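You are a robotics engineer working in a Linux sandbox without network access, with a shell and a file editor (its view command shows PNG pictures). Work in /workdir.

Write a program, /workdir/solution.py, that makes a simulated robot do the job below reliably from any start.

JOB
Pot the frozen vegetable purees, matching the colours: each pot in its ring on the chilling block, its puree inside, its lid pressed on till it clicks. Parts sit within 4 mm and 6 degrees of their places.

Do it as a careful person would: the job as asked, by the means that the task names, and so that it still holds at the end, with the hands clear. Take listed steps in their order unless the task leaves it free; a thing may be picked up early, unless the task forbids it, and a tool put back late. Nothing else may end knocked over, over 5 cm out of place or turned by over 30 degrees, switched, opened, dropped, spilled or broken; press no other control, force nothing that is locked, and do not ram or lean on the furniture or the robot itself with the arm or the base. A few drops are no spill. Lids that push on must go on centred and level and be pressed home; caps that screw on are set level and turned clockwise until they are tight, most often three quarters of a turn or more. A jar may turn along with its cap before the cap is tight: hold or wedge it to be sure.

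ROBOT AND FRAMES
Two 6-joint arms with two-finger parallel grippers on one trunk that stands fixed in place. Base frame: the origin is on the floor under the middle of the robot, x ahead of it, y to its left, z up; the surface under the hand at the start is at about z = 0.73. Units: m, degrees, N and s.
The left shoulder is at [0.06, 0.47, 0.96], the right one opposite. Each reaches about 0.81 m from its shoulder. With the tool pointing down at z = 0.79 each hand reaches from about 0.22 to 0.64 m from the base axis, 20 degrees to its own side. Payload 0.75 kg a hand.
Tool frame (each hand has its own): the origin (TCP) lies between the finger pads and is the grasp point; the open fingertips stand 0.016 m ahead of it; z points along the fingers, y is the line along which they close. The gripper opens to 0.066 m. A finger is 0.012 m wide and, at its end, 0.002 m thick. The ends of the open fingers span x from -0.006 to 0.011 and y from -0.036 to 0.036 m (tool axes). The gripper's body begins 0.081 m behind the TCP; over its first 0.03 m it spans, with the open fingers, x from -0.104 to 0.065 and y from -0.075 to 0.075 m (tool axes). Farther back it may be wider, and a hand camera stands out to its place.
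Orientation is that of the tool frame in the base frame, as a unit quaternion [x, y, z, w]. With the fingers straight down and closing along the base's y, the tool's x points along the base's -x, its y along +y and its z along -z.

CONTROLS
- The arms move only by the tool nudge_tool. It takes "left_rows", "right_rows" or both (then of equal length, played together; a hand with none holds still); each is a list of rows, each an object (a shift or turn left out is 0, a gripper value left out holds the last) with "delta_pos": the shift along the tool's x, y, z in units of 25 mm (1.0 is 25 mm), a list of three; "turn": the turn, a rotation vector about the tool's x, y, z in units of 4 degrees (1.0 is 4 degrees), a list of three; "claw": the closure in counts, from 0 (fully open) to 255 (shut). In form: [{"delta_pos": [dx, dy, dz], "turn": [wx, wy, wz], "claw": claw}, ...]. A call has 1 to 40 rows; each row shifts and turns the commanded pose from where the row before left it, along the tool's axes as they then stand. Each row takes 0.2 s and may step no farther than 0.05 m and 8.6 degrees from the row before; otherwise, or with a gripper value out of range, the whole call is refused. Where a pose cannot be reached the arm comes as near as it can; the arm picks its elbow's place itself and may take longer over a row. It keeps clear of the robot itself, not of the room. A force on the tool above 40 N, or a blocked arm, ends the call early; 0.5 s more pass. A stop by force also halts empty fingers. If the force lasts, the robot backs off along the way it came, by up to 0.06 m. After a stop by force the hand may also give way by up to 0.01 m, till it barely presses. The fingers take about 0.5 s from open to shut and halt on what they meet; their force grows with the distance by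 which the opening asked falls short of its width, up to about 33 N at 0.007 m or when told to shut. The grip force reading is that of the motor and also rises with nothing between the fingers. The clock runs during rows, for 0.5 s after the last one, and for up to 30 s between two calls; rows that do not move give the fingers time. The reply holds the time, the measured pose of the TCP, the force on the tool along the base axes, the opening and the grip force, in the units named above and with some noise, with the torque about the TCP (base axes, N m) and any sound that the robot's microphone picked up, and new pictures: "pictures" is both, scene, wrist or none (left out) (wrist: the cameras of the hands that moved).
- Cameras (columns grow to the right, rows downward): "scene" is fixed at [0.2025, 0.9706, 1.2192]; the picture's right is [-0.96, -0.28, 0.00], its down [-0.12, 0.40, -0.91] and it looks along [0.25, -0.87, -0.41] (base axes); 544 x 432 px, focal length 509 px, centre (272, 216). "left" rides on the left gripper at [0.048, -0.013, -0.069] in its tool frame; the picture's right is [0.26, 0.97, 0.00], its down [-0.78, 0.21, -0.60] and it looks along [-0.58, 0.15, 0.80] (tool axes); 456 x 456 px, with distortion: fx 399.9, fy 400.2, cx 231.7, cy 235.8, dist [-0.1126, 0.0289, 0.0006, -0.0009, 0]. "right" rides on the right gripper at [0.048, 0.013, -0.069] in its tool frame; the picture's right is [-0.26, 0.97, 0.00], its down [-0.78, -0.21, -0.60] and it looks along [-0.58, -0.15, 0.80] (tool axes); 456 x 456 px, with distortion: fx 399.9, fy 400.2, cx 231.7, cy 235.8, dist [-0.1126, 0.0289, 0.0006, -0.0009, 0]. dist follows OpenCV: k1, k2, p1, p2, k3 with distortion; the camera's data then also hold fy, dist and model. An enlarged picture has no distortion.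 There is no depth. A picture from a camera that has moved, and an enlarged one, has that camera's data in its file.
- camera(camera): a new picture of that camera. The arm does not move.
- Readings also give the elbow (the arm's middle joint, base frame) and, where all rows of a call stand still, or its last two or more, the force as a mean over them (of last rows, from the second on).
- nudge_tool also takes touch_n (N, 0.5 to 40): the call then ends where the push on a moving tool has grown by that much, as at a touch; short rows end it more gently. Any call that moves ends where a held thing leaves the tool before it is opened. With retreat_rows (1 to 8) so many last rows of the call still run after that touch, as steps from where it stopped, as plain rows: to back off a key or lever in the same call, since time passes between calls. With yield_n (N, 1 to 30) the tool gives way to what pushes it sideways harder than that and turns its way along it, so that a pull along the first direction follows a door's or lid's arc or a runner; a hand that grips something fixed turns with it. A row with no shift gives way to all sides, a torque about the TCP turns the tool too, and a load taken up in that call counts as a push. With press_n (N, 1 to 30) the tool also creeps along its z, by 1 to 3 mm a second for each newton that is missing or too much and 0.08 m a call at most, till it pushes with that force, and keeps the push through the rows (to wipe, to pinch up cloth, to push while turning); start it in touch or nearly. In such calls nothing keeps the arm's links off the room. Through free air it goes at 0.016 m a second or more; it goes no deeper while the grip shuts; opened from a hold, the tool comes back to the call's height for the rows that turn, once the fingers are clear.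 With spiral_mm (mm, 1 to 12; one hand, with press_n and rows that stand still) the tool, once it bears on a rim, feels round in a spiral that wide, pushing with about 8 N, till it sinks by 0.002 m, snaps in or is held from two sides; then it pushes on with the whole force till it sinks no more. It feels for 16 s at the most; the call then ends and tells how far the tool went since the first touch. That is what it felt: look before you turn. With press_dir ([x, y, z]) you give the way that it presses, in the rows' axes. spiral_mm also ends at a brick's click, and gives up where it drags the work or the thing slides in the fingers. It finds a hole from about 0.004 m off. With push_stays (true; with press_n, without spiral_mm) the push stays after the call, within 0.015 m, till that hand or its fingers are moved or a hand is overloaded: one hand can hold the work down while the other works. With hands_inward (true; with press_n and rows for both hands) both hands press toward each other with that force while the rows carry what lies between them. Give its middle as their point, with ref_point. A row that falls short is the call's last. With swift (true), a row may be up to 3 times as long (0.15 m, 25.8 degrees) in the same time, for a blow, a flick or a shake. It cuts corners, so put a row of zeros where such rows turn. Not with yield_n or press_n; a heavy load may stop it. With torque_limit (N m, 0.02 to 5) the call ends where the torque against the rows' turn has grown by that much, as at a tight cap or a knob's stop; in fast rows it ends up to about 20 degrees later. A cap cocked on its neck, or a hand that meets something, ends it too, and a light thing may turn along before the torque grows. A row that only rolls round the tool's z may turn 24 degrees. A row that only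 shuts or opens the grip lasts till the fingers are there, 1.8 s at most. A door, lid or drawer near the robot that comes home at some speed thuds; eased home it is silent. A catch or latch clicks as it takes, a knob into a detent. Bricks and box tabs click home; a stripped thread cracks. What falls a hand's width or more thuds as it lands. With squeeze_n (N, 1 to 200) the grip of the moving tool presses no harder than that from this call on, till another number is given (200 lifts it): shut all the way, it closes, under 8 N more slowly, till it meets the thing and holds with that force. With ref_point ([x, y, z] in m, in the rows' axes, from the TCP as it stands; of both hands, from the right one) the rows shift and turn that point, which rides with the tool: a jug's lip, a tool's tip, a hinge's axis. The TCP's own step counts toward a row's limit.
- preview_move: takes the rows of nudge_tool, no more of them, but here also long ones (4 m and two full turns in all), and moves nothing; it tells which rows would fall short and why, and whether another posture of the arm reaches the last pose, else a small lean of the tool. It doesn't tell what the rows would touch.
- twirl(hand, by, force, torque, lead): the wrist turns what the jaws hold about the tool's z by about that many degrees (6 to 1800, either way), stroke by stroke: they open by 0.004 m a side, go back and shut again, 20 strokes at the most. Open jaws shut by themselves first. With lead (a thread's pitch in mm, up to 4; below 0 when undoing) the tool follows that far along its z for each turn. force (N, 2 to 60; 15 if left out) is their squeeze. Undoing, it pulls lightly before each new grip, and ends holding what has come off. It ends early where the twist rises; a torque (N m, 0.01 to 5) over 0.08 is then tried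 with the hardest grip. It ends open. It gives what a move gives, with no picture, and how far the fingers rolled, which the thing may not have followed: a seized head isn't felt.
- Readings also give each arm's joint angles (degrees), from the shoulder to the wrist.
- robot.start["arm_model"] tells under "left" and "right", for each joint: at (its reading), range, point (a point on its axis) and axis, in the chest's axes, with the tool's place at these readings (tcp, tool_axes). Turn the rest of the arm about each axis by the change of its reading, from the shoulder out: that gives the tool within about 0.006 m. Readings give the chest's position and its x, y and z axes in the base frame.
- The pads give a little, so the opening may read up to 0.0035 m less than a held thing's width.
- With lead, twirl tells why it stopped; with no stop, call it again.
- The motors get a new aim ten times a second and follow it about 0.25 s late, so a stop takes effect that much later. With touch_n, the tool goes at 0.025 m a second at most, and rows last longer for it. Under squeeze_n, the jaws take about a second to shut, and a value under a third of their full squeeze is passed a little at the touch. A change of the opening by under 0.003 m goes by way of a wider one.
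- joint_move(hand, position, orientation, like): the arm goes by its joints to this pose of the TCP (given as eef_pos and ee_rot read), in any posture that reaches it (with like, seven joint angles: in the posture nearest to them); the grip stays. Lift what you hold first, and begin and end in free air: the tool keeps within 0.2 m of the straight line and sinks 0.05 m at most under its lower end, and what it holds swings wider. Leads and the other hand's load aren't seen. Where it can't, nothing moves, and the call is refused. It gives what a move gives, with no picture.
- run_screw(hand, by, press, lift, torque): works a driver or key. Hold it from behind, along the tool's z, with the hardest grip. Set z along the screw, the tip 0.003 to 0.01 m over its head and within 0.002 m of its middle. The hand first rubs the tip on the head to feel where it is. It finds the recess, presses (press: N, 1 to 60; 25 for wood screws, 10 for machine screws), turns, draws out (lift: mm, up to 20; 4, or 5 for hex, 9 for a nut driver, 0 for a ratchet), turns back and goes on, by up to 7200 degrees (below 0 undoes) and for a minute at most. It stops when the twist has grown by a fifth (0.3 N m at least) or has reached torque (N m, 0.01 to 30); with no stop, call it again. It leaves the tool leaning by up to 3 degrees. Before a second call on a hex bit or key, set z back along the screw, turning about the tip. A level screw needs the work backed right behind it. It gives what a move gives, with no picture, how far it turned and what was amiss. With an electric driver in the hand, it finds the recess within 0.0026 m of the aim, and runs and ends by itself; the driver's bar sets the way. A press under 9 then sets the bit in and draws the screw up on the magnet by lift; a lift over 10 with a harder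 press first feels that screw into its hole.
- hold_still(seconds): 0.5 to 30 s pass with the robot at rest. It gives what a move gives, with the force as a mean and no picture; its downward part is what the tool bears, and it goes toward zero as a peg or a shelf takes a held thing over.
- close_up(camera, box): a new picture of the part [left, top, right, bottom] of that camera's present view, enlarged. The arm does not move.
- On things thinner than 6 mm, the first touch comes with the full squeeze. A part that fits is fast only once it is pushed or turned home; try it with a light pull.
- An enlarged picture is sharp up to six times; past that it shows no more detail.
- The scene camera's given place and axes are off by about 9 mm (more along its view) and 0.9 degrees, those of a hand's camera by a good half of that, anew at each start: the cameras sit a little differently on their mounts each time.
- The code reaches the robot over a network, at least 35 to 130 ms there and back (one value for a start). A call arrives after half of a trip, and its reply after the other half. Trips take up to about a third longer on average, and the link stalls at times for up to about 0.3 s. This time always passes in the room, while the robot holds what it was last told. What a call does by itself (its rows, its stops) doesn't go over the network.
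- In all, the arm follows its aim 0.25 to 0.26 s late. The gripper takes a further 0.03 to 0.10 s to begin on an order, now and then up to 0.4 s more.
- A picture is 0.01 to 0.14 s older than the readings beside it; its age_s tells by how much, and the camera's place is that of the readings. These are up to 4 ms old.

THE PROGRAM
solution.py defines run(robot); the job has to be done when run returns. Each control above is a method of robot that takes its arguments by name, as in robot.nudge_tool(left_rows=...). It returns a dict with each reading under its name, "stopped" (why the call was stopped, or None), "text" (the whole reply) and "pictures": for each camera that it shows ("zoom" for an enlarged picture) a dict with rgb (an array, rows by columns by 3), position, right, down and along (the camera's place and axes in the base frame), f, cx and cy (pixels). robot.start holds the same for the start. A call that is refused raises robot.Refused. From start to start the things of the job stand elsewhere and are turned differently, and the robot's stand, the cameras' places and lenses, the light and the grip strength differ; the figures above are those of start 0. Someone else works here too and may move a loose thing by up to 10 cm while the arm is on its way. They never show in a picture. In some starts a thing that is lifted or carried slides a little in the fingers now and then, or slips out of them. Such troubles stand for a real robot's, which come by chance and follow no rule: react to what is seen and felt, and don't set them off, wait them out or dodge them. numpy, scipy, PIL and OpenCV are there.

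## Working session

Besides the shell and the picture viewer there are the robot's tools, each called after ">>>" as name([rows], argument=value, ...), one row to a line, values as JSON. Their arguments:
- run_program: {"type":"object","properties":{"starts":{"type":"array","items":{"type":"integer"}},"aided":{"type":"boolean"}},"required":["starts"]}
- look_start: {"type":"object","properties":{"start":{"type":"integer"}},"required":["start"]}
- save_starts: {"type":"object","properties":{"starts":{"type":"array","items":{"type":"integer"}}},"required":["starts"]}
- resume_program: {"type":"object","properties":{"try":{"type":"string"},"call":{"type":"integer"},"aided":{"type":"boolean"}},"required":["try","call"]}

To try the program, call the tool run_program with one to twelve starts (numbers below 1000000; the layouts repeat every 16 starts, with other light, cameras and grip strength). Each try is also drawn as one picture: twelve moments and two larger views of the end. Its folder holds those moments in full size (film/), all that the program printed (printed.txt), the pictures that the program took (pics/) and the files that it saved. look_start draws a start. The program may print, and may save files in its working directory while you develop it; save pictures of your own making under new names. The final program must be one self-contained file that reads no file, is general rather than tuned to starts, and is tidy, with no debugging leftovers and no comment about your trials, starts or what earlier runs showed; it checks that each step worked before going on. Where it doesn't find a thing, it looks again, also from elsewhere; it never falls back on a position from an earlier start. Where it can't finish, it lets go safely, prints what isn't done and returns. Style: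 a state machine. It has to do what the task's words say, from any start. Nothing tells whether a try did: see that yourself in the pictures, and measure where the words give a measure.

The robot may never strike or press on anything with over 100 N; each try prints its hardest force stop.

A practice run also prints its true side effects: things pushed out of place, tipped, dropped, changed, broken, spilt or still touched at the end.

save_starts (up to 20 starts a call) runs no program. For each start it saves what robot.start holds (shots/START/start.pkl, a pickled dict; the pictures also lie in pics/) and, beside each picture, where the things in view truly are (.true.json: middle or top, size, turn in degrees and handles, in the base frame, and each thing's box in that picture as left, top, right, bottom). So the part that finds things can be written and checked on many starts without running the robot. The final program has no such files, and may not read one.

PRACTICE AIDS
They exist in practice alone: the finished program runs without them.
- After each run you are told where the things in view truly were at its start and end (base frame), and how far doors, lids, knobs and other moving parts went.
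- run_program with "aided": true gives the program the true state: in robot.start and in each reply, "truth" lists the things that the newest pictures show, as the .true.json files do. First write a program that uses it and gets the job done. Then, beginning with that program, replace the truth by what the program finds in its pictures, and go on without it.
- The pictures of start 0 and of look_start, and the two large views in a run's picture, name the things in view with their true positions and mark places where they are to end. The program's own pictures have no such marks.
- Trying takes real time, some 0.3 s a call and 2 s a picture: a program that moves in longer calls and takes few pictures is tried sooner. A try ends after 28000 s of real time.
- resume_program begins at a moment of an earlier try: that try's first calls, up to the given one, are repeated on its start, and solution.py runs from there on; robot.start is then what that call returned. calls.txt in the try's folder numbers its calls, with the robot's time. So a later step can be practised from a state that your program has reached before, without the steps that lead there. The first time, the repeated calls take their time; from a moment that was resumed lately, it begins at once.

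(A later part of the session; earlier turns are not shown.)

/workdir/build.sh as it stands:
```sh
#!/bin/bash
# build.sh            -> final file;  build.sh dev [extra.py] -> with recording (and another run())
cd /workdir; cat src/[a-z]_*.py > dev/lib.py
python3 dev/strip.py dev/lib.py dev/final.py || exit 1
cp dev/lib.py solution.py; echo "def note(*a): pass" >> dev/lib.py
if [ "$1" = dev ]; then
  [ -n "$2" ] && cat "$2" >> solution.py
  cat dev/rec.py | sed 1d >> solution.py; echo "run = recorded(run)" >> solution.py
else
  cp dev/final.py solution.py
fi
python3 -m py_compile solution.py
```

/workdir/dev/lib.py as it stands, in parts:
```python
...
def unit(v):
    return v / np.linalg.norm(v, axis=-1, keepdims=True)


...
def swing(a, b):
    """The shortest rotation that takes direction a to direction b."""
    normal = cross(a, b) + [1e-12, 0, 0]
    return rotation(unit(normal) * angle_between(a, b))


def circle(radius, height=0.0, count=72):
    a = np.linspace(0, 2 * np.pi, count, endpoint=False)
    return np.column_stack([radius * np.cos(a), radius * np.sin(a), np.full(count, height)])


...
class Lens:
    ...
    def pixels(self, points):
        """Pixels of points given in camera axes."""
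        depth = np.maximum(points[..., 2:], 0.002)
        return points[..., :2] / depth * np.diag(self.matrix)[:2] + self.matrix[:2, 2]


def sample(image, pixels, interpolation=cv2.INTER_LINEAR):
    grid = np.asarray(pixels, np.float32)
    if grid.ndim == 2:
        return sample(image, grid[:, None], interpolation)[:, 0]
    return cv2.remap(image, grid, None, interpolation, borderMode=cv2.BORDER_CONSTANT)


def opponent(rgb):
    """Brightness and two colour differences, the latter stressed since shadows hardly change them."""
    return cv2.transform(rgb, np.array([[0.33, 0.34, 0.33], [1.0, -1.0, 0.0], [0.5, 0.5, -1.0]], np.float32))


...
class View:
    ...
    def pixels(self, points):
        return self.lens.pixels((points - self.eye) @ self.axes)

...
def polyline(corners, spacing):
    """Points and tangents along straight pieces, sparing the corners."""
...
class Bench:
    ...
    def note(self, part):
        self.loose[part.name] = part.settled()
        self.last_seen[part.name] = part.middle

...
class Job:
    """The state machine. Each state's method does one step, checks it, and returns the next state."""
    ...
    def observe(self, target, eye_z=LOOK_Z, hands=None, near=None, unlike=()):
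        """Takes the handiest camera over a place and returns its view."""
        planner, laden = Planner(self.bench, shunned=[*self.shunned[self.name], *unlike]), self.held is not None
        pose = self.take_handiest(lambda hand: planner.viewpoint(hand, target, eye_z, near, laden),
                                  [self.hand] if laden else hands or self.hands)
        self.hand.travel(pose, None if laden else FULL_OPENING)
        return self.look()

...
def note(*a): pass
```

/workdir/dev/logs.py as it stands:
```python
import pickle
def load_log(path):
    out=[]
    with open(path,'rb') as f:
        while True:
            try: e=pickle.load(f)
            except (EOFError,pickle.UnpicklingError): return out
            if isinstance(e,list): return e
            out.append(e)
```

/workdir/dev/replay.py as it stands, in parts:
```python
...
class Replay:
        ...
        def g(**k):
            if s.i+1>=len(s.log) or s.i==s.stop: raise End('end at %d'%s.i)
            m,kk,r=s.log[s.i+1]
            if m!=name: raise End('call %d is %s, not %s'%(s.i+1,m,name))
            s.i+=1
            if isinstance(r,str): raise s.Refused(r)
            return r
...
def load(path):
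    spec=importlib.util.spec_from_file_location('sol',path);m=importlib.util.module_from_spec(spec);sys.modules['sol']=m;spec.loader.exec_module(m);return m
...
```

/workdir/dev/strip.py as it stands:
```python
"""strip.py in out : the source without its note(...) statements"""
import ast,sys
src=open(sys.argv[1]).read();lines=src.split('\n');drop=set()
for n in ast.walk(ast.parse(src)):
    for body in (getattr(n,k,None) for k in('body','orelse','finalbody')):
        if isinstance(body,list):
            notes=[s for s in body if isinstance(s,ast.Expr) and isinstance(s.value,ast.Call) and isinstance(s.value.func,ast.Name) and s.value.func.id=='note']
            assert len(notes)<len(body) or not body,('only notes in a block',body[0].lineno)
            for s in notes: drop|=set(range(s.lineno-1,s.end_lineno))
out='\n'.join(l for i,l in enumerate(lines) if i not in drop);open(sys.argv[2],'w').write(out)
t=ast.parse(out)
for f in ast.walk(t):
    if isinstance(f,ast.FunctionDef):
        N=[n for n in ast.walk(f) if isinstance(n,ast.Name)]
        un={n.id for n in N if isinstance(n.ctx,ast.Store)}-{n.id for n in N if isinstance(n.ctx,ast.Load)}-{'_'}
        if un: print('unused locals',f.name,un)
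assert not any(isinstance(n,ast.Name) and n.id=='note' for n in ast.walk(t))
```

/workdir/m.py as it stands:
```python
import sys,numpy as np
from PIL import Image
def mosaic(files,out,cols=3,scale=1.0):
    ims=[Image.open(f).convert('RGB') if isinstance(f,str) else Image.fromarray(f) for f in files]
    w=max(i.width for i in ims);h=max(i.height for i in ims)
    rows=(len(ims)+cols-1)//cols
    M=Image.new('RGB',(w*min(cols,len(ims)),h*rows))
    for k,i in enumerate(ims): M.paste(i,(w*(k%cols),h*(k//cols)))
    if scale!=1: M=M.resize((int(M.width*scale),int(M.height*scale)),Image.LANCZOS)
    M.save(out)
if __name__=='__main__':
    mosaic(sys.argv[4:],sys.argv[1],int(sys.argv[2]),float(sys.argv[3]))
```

View /workdir/v/a.png

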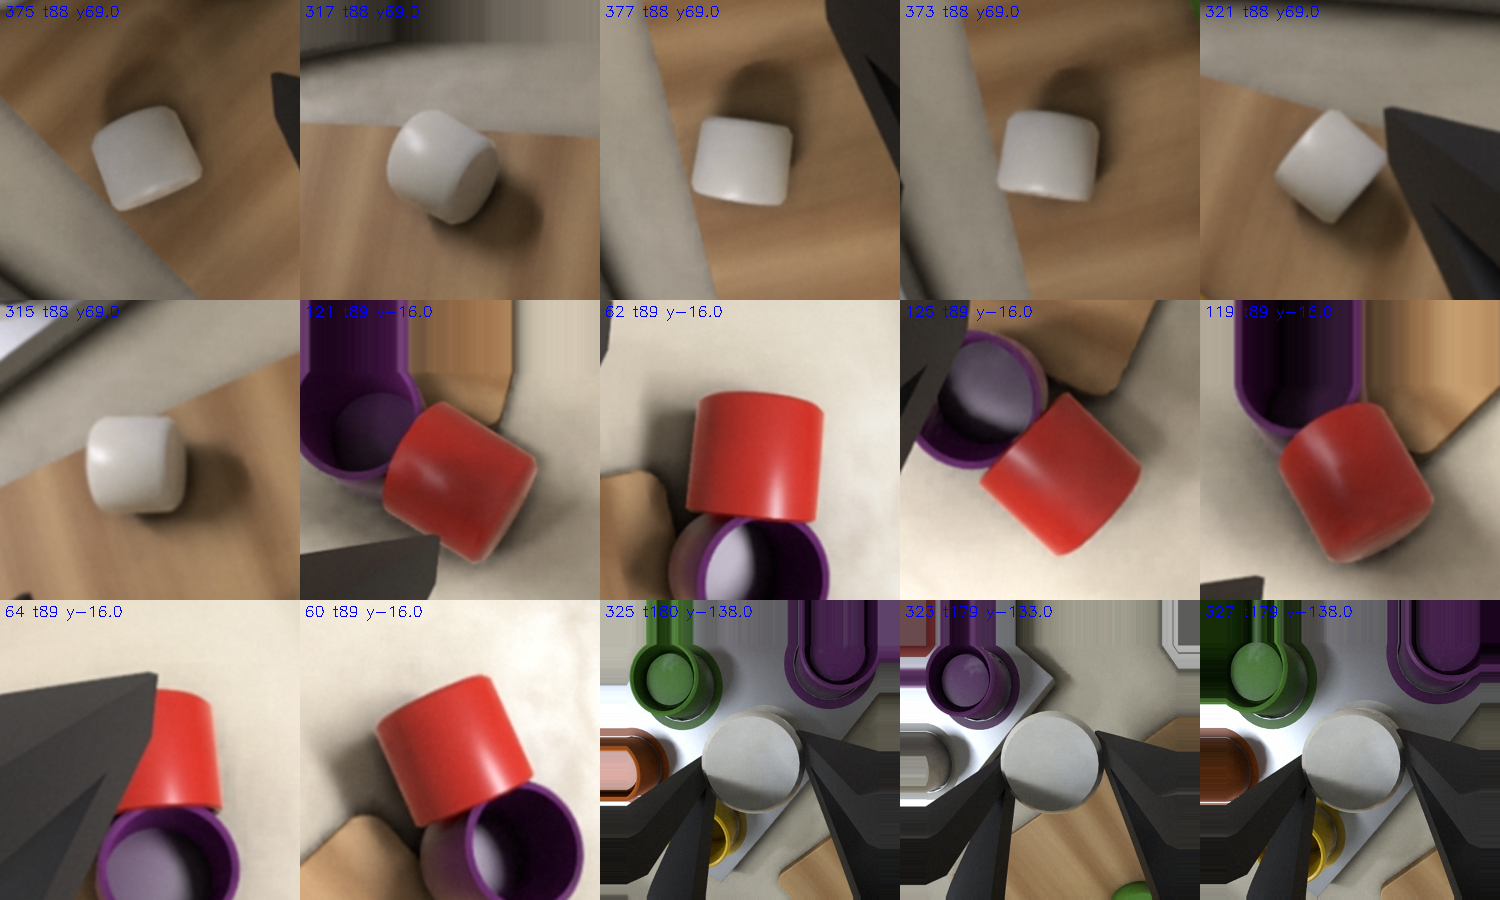

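```bash
cd /workdir && cat > dev/x_prof.py <<'EOF'

def _run(job):
    place = np.array([0.492, -0.193, 0.758]) if job.robot.start["time"] > 400 else np.array([0.353, 0.17, 0.755])
    for eye_z, shift in ((0.90, (0, 0)), (0.90, (0.02, 0)), (0.90, (-0.02, 0)), (0.90, (0, 0.02)), (0.90, (0, -0.02))):
        view = job.observe(place + [*shift, 0], eye_z)
        u, v = view.pixels(place) - 20
        job.robot.close_up(camera=job.hand.side, box=[int(u - 110), int(v - 110), int(u + 110), int(v + 110)])
        note("eye", view.eye, view.axes.ravel())
Job.run = _run
EOF
./build.sh dev dev/x_prof.py; python3 - <<'EOF'
import pickle
for r in ('025_start77','025_start82','025_start81','020_start45'):
    print(r,sorted(pickle.load(open(f'/workdir/snaps/{r}.pkl','rb'))))
EOF
sed -n '312,316p' runs/025_start77/calls.txt | cut -c1-100; sed -n '57,61p' runs/025_start82/calls.txt | cut -c1-100; head -3 runs/025_start82/calls.txt | cut -c1-200; grep -l "lid, set_down" runs/*/notes.txt; ls snaps | head -5
```

```text
025_start77 [43, 51, 80, 101, 107, 130, 155, 178, 205, 226, 250, 273, 299, 313, 370, 428, 456, 519, 569, 604, 703, 753]
025_start82 [43, 58, 117, 175, 199, 223, 248, 273, 298, 323, 355, 376, 398, 421, 492, 511, 563, 623, 690, 783]
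025_start81 [43, 62, 87, 114, 139, 162, 184, 207, 231, 251, 275, 299, 314, 316, 341, 367, 433, 517, 537, 560, 622, 684, 718, 772, 867]
020_start45 [43, 54, 76, 99, 120, 145, 171, 193, 213, 237, 262, 285, 301, 313, 334, 360, 405, 448, 511, 605, 668, 722, 782]
312 587.6 s nudge_tool
313 588.5 s joint_move
314 591.0 s nudge_tool
315 591.1 s camera
316 594.6 s nudge_tool
57 131.1 s nudge_tool
58 131.9 s joint_move
59 135.2 s nudge_tool
60 135.3 s camera
61 138.6 s nudge_tool
1 3.0 s joint_move
2 6.3 s joint_move
3 7.7 s nudge_tool
runs/011_start4/notes.txt
runs/014_start0/notes.txt
runs/014_start7/notes.txt
014_start7.pkl
014_start8.pkl
016_start0.pkl
016_start1.pkl
016_start10.pkl
```

>>> resume_program(try="025_start77", call=313, aided=true)

```text
start 77: the program crashed; ended at 600 s after 15 calls; force stops 0; side effects: none; picture: runs/026_start77/film.png
truly, at the start (base frame, m): chilling block middle [0.46, -0.024, 0.74], turned 11.0 degrees; orange freezer pot middle [0.355, 0.235, 0.752], turned 132.0 degrees; frozen carrot puree middle [0.495, -0.537, 0.745], turned 2.0 degrees; green freezer pot middle [0.524, 0.147, 0.757], turned 122.0 degrees; frozen pea puree middle [0.647, -0.386, 0.754], turned 2.0 degrees; red freezer pot middle [0.386, 0.318, 0.761], turned -94.0 degrees; frozen tomato puree middle [0.617, 0.173, 0.754], turned -157.0 degrees; yellow freezer pot middle [0.687, 0.34, 0.757], turned 172.0 degrees; frozen pumpkin puree middle [0.537, 0.458, 0.75], turned 97.0 degrees; white freezer pot middle [0.539, 0.277, 0.761], turned -101.0 degrees; frozen potato puree middle [0.536, -0.21, 0.754], turned 105.0 degrees; purple freezer pot middle [0.382, 0.145, 0.757], turned 14.0 degrees; frozen beetroot puree middle [0.393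, 0.439, 0.754], turned -10.0 degrees; orange pot lid middle [0.603, -0.528, 0.738], turned 171.0 degrees; green pot lid middle [0.54, -0.296, 0.747], turned 157.0 degrees; red pot lid middle [0.29, -0.196, 0.738], turned 163.0 degrees
truly, at the end (base frame, m): chilling block middle [0.46, -0.024, 0.74], turned 11.0 degrees; orange freezer pot middle [0.373, 0.001, 0.758], turned 98.0 degrees; green freezer pot middle [0.452, 0.017, 0.758], turned 123.0 degrees; red freezer pot middle [0.533, 0.032, 0.758], turned -78.0 degrees; frozen tomato puree middle [0.534, 0.03, 0.755], turned -168.0 degrees; yellow freezer pot middle [0.388, -0.081, 0.758], turned 129.0 degrees; frozen pumpkin puree middle [0.537, 0.458, 0.75], turned 97.0 degrees; white freezer pot middle [0.469, -0.066, 0.758], turned -115.0 degrees; frozen potato puree middle [0.492, -0.193, 0.758], turned 69.0 degrees; purple freezer pot middle [0.549, -0.048, 0.758], turned -1.0 degrees; frozen beetroot puree middle [0.548, -0.049, 0.755], turned 17.0 degrees; orange pot lid middle [0.603, -0.528, 0.738], turned 171.0 degrees; green pot lid middle [0.54, -0.296, 0.747], turned 157.0 degrees; red pot lid middle [0.29, -0.196, 0.738], turned 163.0 degrees; yellow pot lid middle [0.447, -0.29, 0.747], turned 116.0 degrees; white pot lid middle [0.62, -0.215, 0.747], turned -90.0 degrees
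[15] !!! crash Traceback (most recent call last): | real 19 s, cpu 1 s, calls 15
Traceback (most recent call last):
  File "solution.py", line 1969, in run
    try: fn(r) if robot.start['time']<1 else restore(r).run()
                                             ~~~~~~~~~~~~~~^^
  File "solution.py", line 1919, in _run
    job.robot.close_up(camera=job.hand.side, box=[int(u - 110), int(v - 110), int(u + 110), int(v + 110)])
    ~~~~~~~~~~~~~~~~~~^^^^^^^^^^^^^^^^^^^^^^^^^^^^^^^^^^^^^^^^^^^^^^^^^^^^^^^^^^^^^^^^^^^^^^^^^^^^^^^^^^^^
  File "solution.py", line 1930, in g
    try: r=f(**k)
           ~^^^^^
Refused: -10 is not a number from 0 to 456
```

>>> resume_program(try="025_start82", call=58, aided=true)

```text
start 82: the program crashed; ended at 136 s after 6 calls; force stops 0; side effects: none; picture: runs/027_start82/film.png
truly, at the start (base frame, m): chilling block middle [0.554, 0.015, 0.74], turned -88.0 degrees; orange freezer pot middle [0.246, 0.306, 0.752], turned -13.0 degrees; frozen carrot puree middle [0.402, 0.035, 0.745], turned 12.0 degrees; green freezer pot middle [0.624, 0.52, 0.752], turned -95.0 degrees; frozen pea puree middle [0.338, -0.462, 0.745], turned 58.0 degrees; red freezer pot middle [0.514, 0.274, 0.761], turned 104.0 degrees; frozen tomato puree middle [0.637, 0.239, 0.754], turned 87.0 degrees; yellow freezer pot middle [0.639, 0.314, 0.761], turned 79.0 degrees; frozen pumpkin puree middle [0.519, 0.483, 0.745], turned 123.0 degrees; white freezer pot middle [0.748, 0.347, 0.752], turned -129.0 degrees; frozen potato puree middle [0.334, 0.021, 0.745], turned 21.0 degrees; purple freezer pot middle [0.368, 0.214, 0.756], turned -124.0 degrees; frozen beetroot puree middle [0.434, 0.414, 0.754], turned 97.0 degrees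; orange pot lid middle [0.632, -0.557, 0.738], turned 91.0 degrees; green pot lid middle [0.399, -0.152, 0.743], turned 44.0 degrees; red pot lid middle [0.653, -0.405, 0.747], turned -114.0 degrees
truly, at the end (base frame, m): chilling block middle [0.554, 0.015, 0.74], turned -88.0 degrees; orange freezer pot middle [0.246, 0.306, 0.752], turned -13.0 degrees; frozen carrot puree middle [0.402, 0.035, 0.745], turned 12.0 degrees; green freezer pot middle [0.624, 0.52, 0.752], turned -95.0 degrees; frozen pea puree middle [0.338, -0.462, 0.745], turned 58.0 degrees; red freezer pot middle [0.353, 0.171, 0.756], turned -16.0 degrees; frozen tomato puree middle [0.637, 0.239, 0.754], turned 87.0 degrees; yellow freezer pot middle [0.639, 0.314, 0.761], turned 79.0 degrees; frozen pumpkin puree middle [0.519, 0.483, 0.745], turned 123.0 degrees; white freezer pot middle [0.748, 0.347, 0.752], turned -129.0 degrees; frozen potato puree middle [0.334, 0.021, 0.745], turned 21.0 degrees; purple freezer pot middle [0.368, 0.215, 0.756], turned -124.0 degrees; frozen beetroot puree middle [0.434, 0.414, 0.754], turned 97.0 degrees; orange pot lid middle [0.632, -0.557, 0.738], turned 91.0 degrees; green pot lid middle [0.399, -0.152, 0.743], turned 44.0 degrees; red pot lid middle [0.653, -0.405, 0.747], turned -114.0 degrees
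[6] !!! crash Traceback (most recent call last): | real 8 s, cpu 1 s, calls 6
Traceback (most recent call last):
  File "solution.py", line 1969, in run
    try: fn(r) if robot.start['time']<1 else restore(r).run()
                                             ~~~~~~~~~~~~~~^^
  File "solution.py", line 1919, in _run
    job.robot.close_up(camera=job.hand.side, box=[int(u - 110), int(v - 110), int(u + 110), int(v + 110)])
    ~~~~~~~~~~~~~~~~~~^^^^^^^^^^^^^^^^^^^^^^^^^^^^^^^^^^^^^^^^^^^^^^^^^^^^^^^^^^^^^^^^^^^^^^^^^^^^^^^^^^^^
  File "solution.py", line 1930, in g
    try: r=f(**k)
           ~^^^^^
Refused: -3 is not a number from 0 to 456
```

```bash
cd /workdir/dev && cat > z_zoom.py <<'EOF'
from replay import *
from m import mosaic
import cv2
ims=[]
for run in sys.argv[1:]:
    for i,(n,k,r) in enumerate(load_log(f'/workdir/runs/{run}/log.pkl')):
        if n=='close_up' and not isinstance(r,str):
            p=r['pictures']['zoom'];print(run,i,p['rgb'].shape,p['f'],p['cx'],p['cy'],[k for k in p]);ims.append(cv2.resize(np.ascontiguousarray(p['rgb']),(560,560)))
mosaic(ims,'/workdir/v/a.png',3,1)
EOF
python3 z_zoom.py 026_start77 027_start82
```

```text
026_start77 3 (456, 456, 3) 799.9 224.8 400.3 ['position', 'right', 'down', 'along', 'f', 'cx', 'cy', 'age_s', 'rgb']
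026_start77 6 (456, 456, 3) 798.1 346.5 374.1 ['position', 'right', 'down', 'along', 'f', 'cx', 'cy', 'age_s', 'rgb']
026_start77 9 (456, 456, 3) 792.8 111.6 409.1 ['position', 'right', 'down', 'along', 'f', 'cx', 'cy', 'age_s', 'rgb']
026_start77 12 (456, 456, 3) 810.1 231.3 290.5 ['position', 'right', 'down', 'along', 'f', 'cx', 'cy', 'age_s', 'rgb']
027_start82 3 (456, 456, 3) 799.6 222.7 404.5 ['position', 'right', 'down', 'along', 'f', 'cx', 'cy', 'age_s', 'rgb']
```

View /workdir/v/a.png

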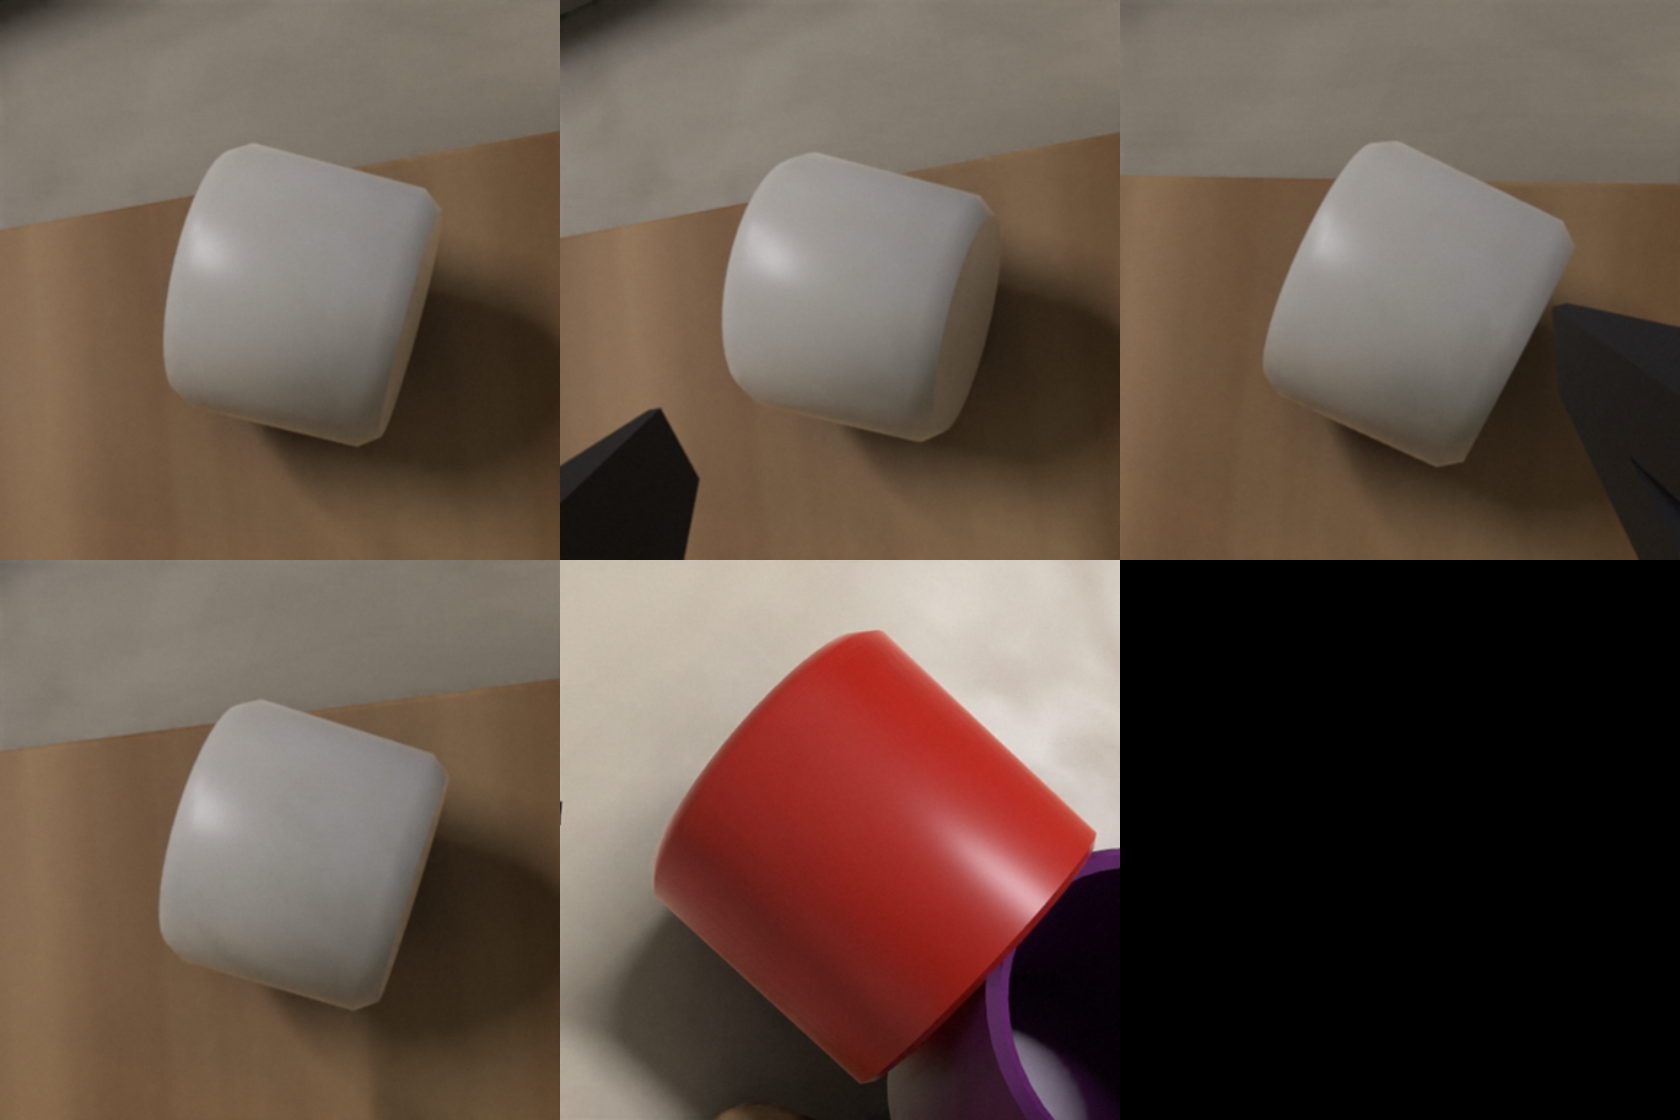

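```bash
cd /workdir/dev && cat > z_prof.py <<'EOF'
from replay import *
import lib as m,cv2
from scipy.optimize import least_squares
def contour(p,kind):
    im=p['rgb'].astype(np.float32)
    f=(im[...,2]/(im[...,0]+1)) if kind=='puree' else (im[...,0]-im[...,1])/(im[...,0]+1)
    return im,f
def hullpix(p,prof,mid,ax):
    pts=np.vstack([m.circle(r,h,180) for r,h in prof])-[0,0,prof[-1][1]/2]
    w=pts@m.swing(m.UP,ax).T+mid-p['position'];z=w@p['along']
    return np.column_stack([w@p['right']/z*p['f']+p['cx'],w@p['down']/z*p['f']+p['cy']])
def fit(run,kind,prof0,mid0):
    P=[r['pictures']['zoom'] for n,k,r in load_log(f'/workdir/runs/{run}/log.pkl') if n=='close_up' and not isinstance(r,str)]
    E=[];X=[]
    for p in P:
        im=p['rgb'].copy();mask=np.zeros(im.shape[:2],np.uint8);mask[:]=cv2.GC_PR_BGD
        c=(235,240) if kind=='puree' else (250,235);cv2.circle(mask,c,120 if kind=='puree' else 150,int(cv2.GC_PR_FGD),-1);cv2.circle(mask,c,70,int(cv2.GC_FGD),-1)
        o=np.ones_like(mask);cv2.circle(o,c,165 if kind=='puree' else 215,0,-1);mask[o>0]=cv2.GC_BGD
        cv2.grabCut(im,mask,None,np.zeros((1,65)),np.zeros((1,65)),5,cv2.GC_INIT_WITH_MASK)
        cs=max(cv2.findContours((mask&1).astype(np.uint8),cv2.RETR_EXTERNAL,cv2.CHAIN_APPROX_NONE)[0],key=len)[:,0].astype(float)
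        c0=cs.mean(0);d=np.array(p['along'])+np.array(p['right'])*(c0[0]-p['cx'])/p['f']+np.array(p['down'])*(c0[1]-p['cy'])/p['f']
        mid=p['position']+d*(mid0-p['position'][2])/d[2]
        a=(np.array(p['right'])*-1+np.array(p['down'])*-.3) if kind=='puree' else (np.array(p['right'])+np.array(p['down'])*.9)
        E.append(cs[::3]);X+= [*mid,np.arctan2(a[1],a[0]),0]
    def prof(s): return [(s[0],0),(s[1],s[2]),(prof0[2][0],s[3]),(s[4],s[5])]
    def res(x):
        out=[]
        for k,(p,e) in enumerate(zip(P,E)):
            v=x[6+5*k:11+5*k];ax=np.array([np.cos(v[3])*np.cos(v[4]),np.sin(v[3])*np.cos(v[4]),np.sin(v[4])])
            h=hullpix(p,prof(x[:6]),v[:3],ax);h=h[cv2.convexHull(h.astype(np.float32),returnPoints=False)[:,0]]
            t=m.unit(np.roll(h,-1,0)-h);n=t[:,::-1]*[1,-1];n*=np.sign(((h-h.mean(0))*n).sum(1))[:,None]
            out.append(((e@n.T)-(h*n).sum(1)).max(1)+.5);out.append([(v[4]-.025)*300])
        return np.concatenate(out)
    x0=np.r_[prof0[0][0],*prof0[1],prof0[2][1],*prof0[3],X]
    s=least_squares(res,x0,x_scale=np.r_[[.001]*6,[.001,.001,.001,.03,.03]*len(P)],loss='cauchy',f_scale=.7,diff_step=None,jac='3-point')
    print(kind,np.array(prof(s.x[:6]))*1000,'res',np.percentile(abs(s.fun),[50,80,95]),s.x[6:].reshape(-1,5)*[1000,1000,1000,57.3,57.3])
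fit('026_start77','puree',((.017,0),(.019,.0025),(.0195,.0285),(.017,.031)),.758)
fit('027_start82','pot',((.023,0),(.025,.002),(.0255,.0435),(.025,.044)),.7555)
EOF
python3 z_prof.py
```

```text
puree [[18.54  0.  ]
 [ 4.2   5.74]
 [19.5  27.24]
 [18.12 30.1 ]] res [ 0.36  0.97 26.04] [[ 488.03 -196.38  753.49  156.14    2.83]
 [ 487.89 -196.15  753.89  156.13    3.31]
 [ 489.12 -198.12  753.49  155.74    1.13]
 [ 487.95 -196.63  754.02  156.29    2.54]]
pot [[22.89  0.  ]
 [25.55  2.53]
 [25.5  43.82]
 [23.7  45.11]] res [0.25 0.5  1.03] [[352.72 174.06 754.02  72.27   1.37]]
```

```bash
cd /workdir/dev && cat > z_prof2.py <<'EOF'
from replay import *
import lib as m,cv2
from m import mosaic
from scipy.optimize import least_squares
def hullpix(p,prof,mid,ax):
    pts=np.vstack([m.circle(r,h,240) for r,h in prof])-[0,0,prof[-1][1]/2]
    w=pts@m.swing(m.UP,ax).T+mid-p['position'];z=w@p['along']
    h=np.column_stack([w@p['right']/z*p['f']+p['cx'],w@p['down']/z*p['f']+p['cy']])
    h=h[cv2.convexHull(h.astype(np.float32),returnPoints=False)[:,0]]
    t=m.unit(np.roll(h,-1,0)-h);n=t[:,::-1]*[1,-1];n*=np.sign(((h-h.mean(0))*n).sum(1))[:,None];return h,n
ims=[]
def fit(run,s0,X,H):
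    P=[r['pictures']['zoom'] for n,k,r in load_log(f'/workdir/runs/{run}/log.pkl') if n=='close_up' and not isinstance(r,str)]
    x=np.r_[s0,np.ravel(np.array(X)/[1000,1000,1000,57.3,57.3])]
    prof=lambda s:[(s[0],0),(s[1],s[2]),(H[0],s[3]),(s[4],s[5])]
    def geo(x,k):
        v=x[6+5*k:11+5*k];return hullpix(P[k],prof(x[:6]),v[:3],np.array([np.cos(v[3])*np.cos(v[4]),np.sin(v[3])*np.cos(v[4]),np.sin(v[4])]))
    for reach in (9,6,4,3,3):
        E=[]
        for k,p in enumerate(P):
            h,n=geo(x,k);pts,_=m.polyline(np.vstack([h,h[:1]]),.001) if 0 else (None,None)
            L=np.r_[0,np.cumsum(np.linalg.norm(np.roll(h,-1,0)-h,axis=1))];t=np.arange(0,L[-1],2.);j=np.searchsorted(L,t,'right')-1
            q=h[j]+(np.roll(h,-1,0)-h)[j]*((t-L[j])/np.diff(L)[j])[:,None];nn=n[j]
            ch=m.opponent(cv2.GaussianBlur(p['rgb'].astype(np.float32),(0,0),.8));o=np.arange(-reach,reach+.01,.25)
            pr=m.sample(ch,q[:,None]+o[None,:,None]*nn[:,None]);g=np.linalg.norm(pr[:,4:]-pr[:,:-4],axis=2);b=g.argmax(1);ok=g.max(1)>4
            E.append((q+o[b+2][:,None]*nn)[ok])
        def res(x):
            out=[]
            for k,e in enumerate(E):
                h,n=geo(x,k);out.append(((e@n.T)-(h*n).sum(1)).max(1));out.append([(x[10+5*k]-H[1])*200])
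            return np.concatenate(out+[(x[:6]-s0)*300])
        s=least_squares(res,x,x_scale=np.r_[[.001]*6,[.001,.001,.001,.03,.03]*len(P)],loss='cauchy',f_scale=reach/6);x=s.x
    print(np.array(prof(x[:6])).ravel()*1000,'res',np.percentile(abs(s.fun),[50,80,95]),x[6:].reshape(-1,5)*[1000,1000,1000,57.3,57.3])
    for k,p in enumerate(P):
        im=cv2.resize(np.ascontiguousarray(p['rgb']),None,fx=2,fy=2,interpolation=cv2.INTER_CUBIC);h,_=geo(x,k)
        cv2.polylines(im,[((h*2+.5)*16).astype(np.int32)],True,(0,255,0),1,cv2.LINE_AA,4);ims.append(im[150:800,180:830])
fit('026_start77',np.array([.0165,.0187,.002,.0285,.0175,.031]),[[489,-195,753.5,156,2],[489,-195,753.9,156,2],[490,-197,753.5,156,2],[489,-195.5,754,156,2]],(.0195,.03))
fit('027_start82',np.array([.023,.025,.002,.0435,.025,.044]),[[352.7,174,754,72.3,1.4]],(.0255,.015))
mosaic(ims[:2]+ims[-1:],'/workdir/v/a.png',3,1)
EOF
python3 z_prof2.py
```

```text
[16.41  0.   18.69  2.93 19.5  27.73 18.01 30.66] res [0.24 0.27 0.53] [[ 488.16 -196.5   753.44  156.29    3.5 ]
 [ 488.18 -196.36  754.08  156.25    3.56]
 [ 489.11 -198.    752.82  155.97    2.31]
 [ 487.95 -196.63  753.23  156.28    3.41]]
[22.74  0.   25.48  2.58 25.5  43.96 23.91 45.11] res [0.23 0.27 0.77] [[352.66 173.91 753.79  72.35   0.96]]
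```

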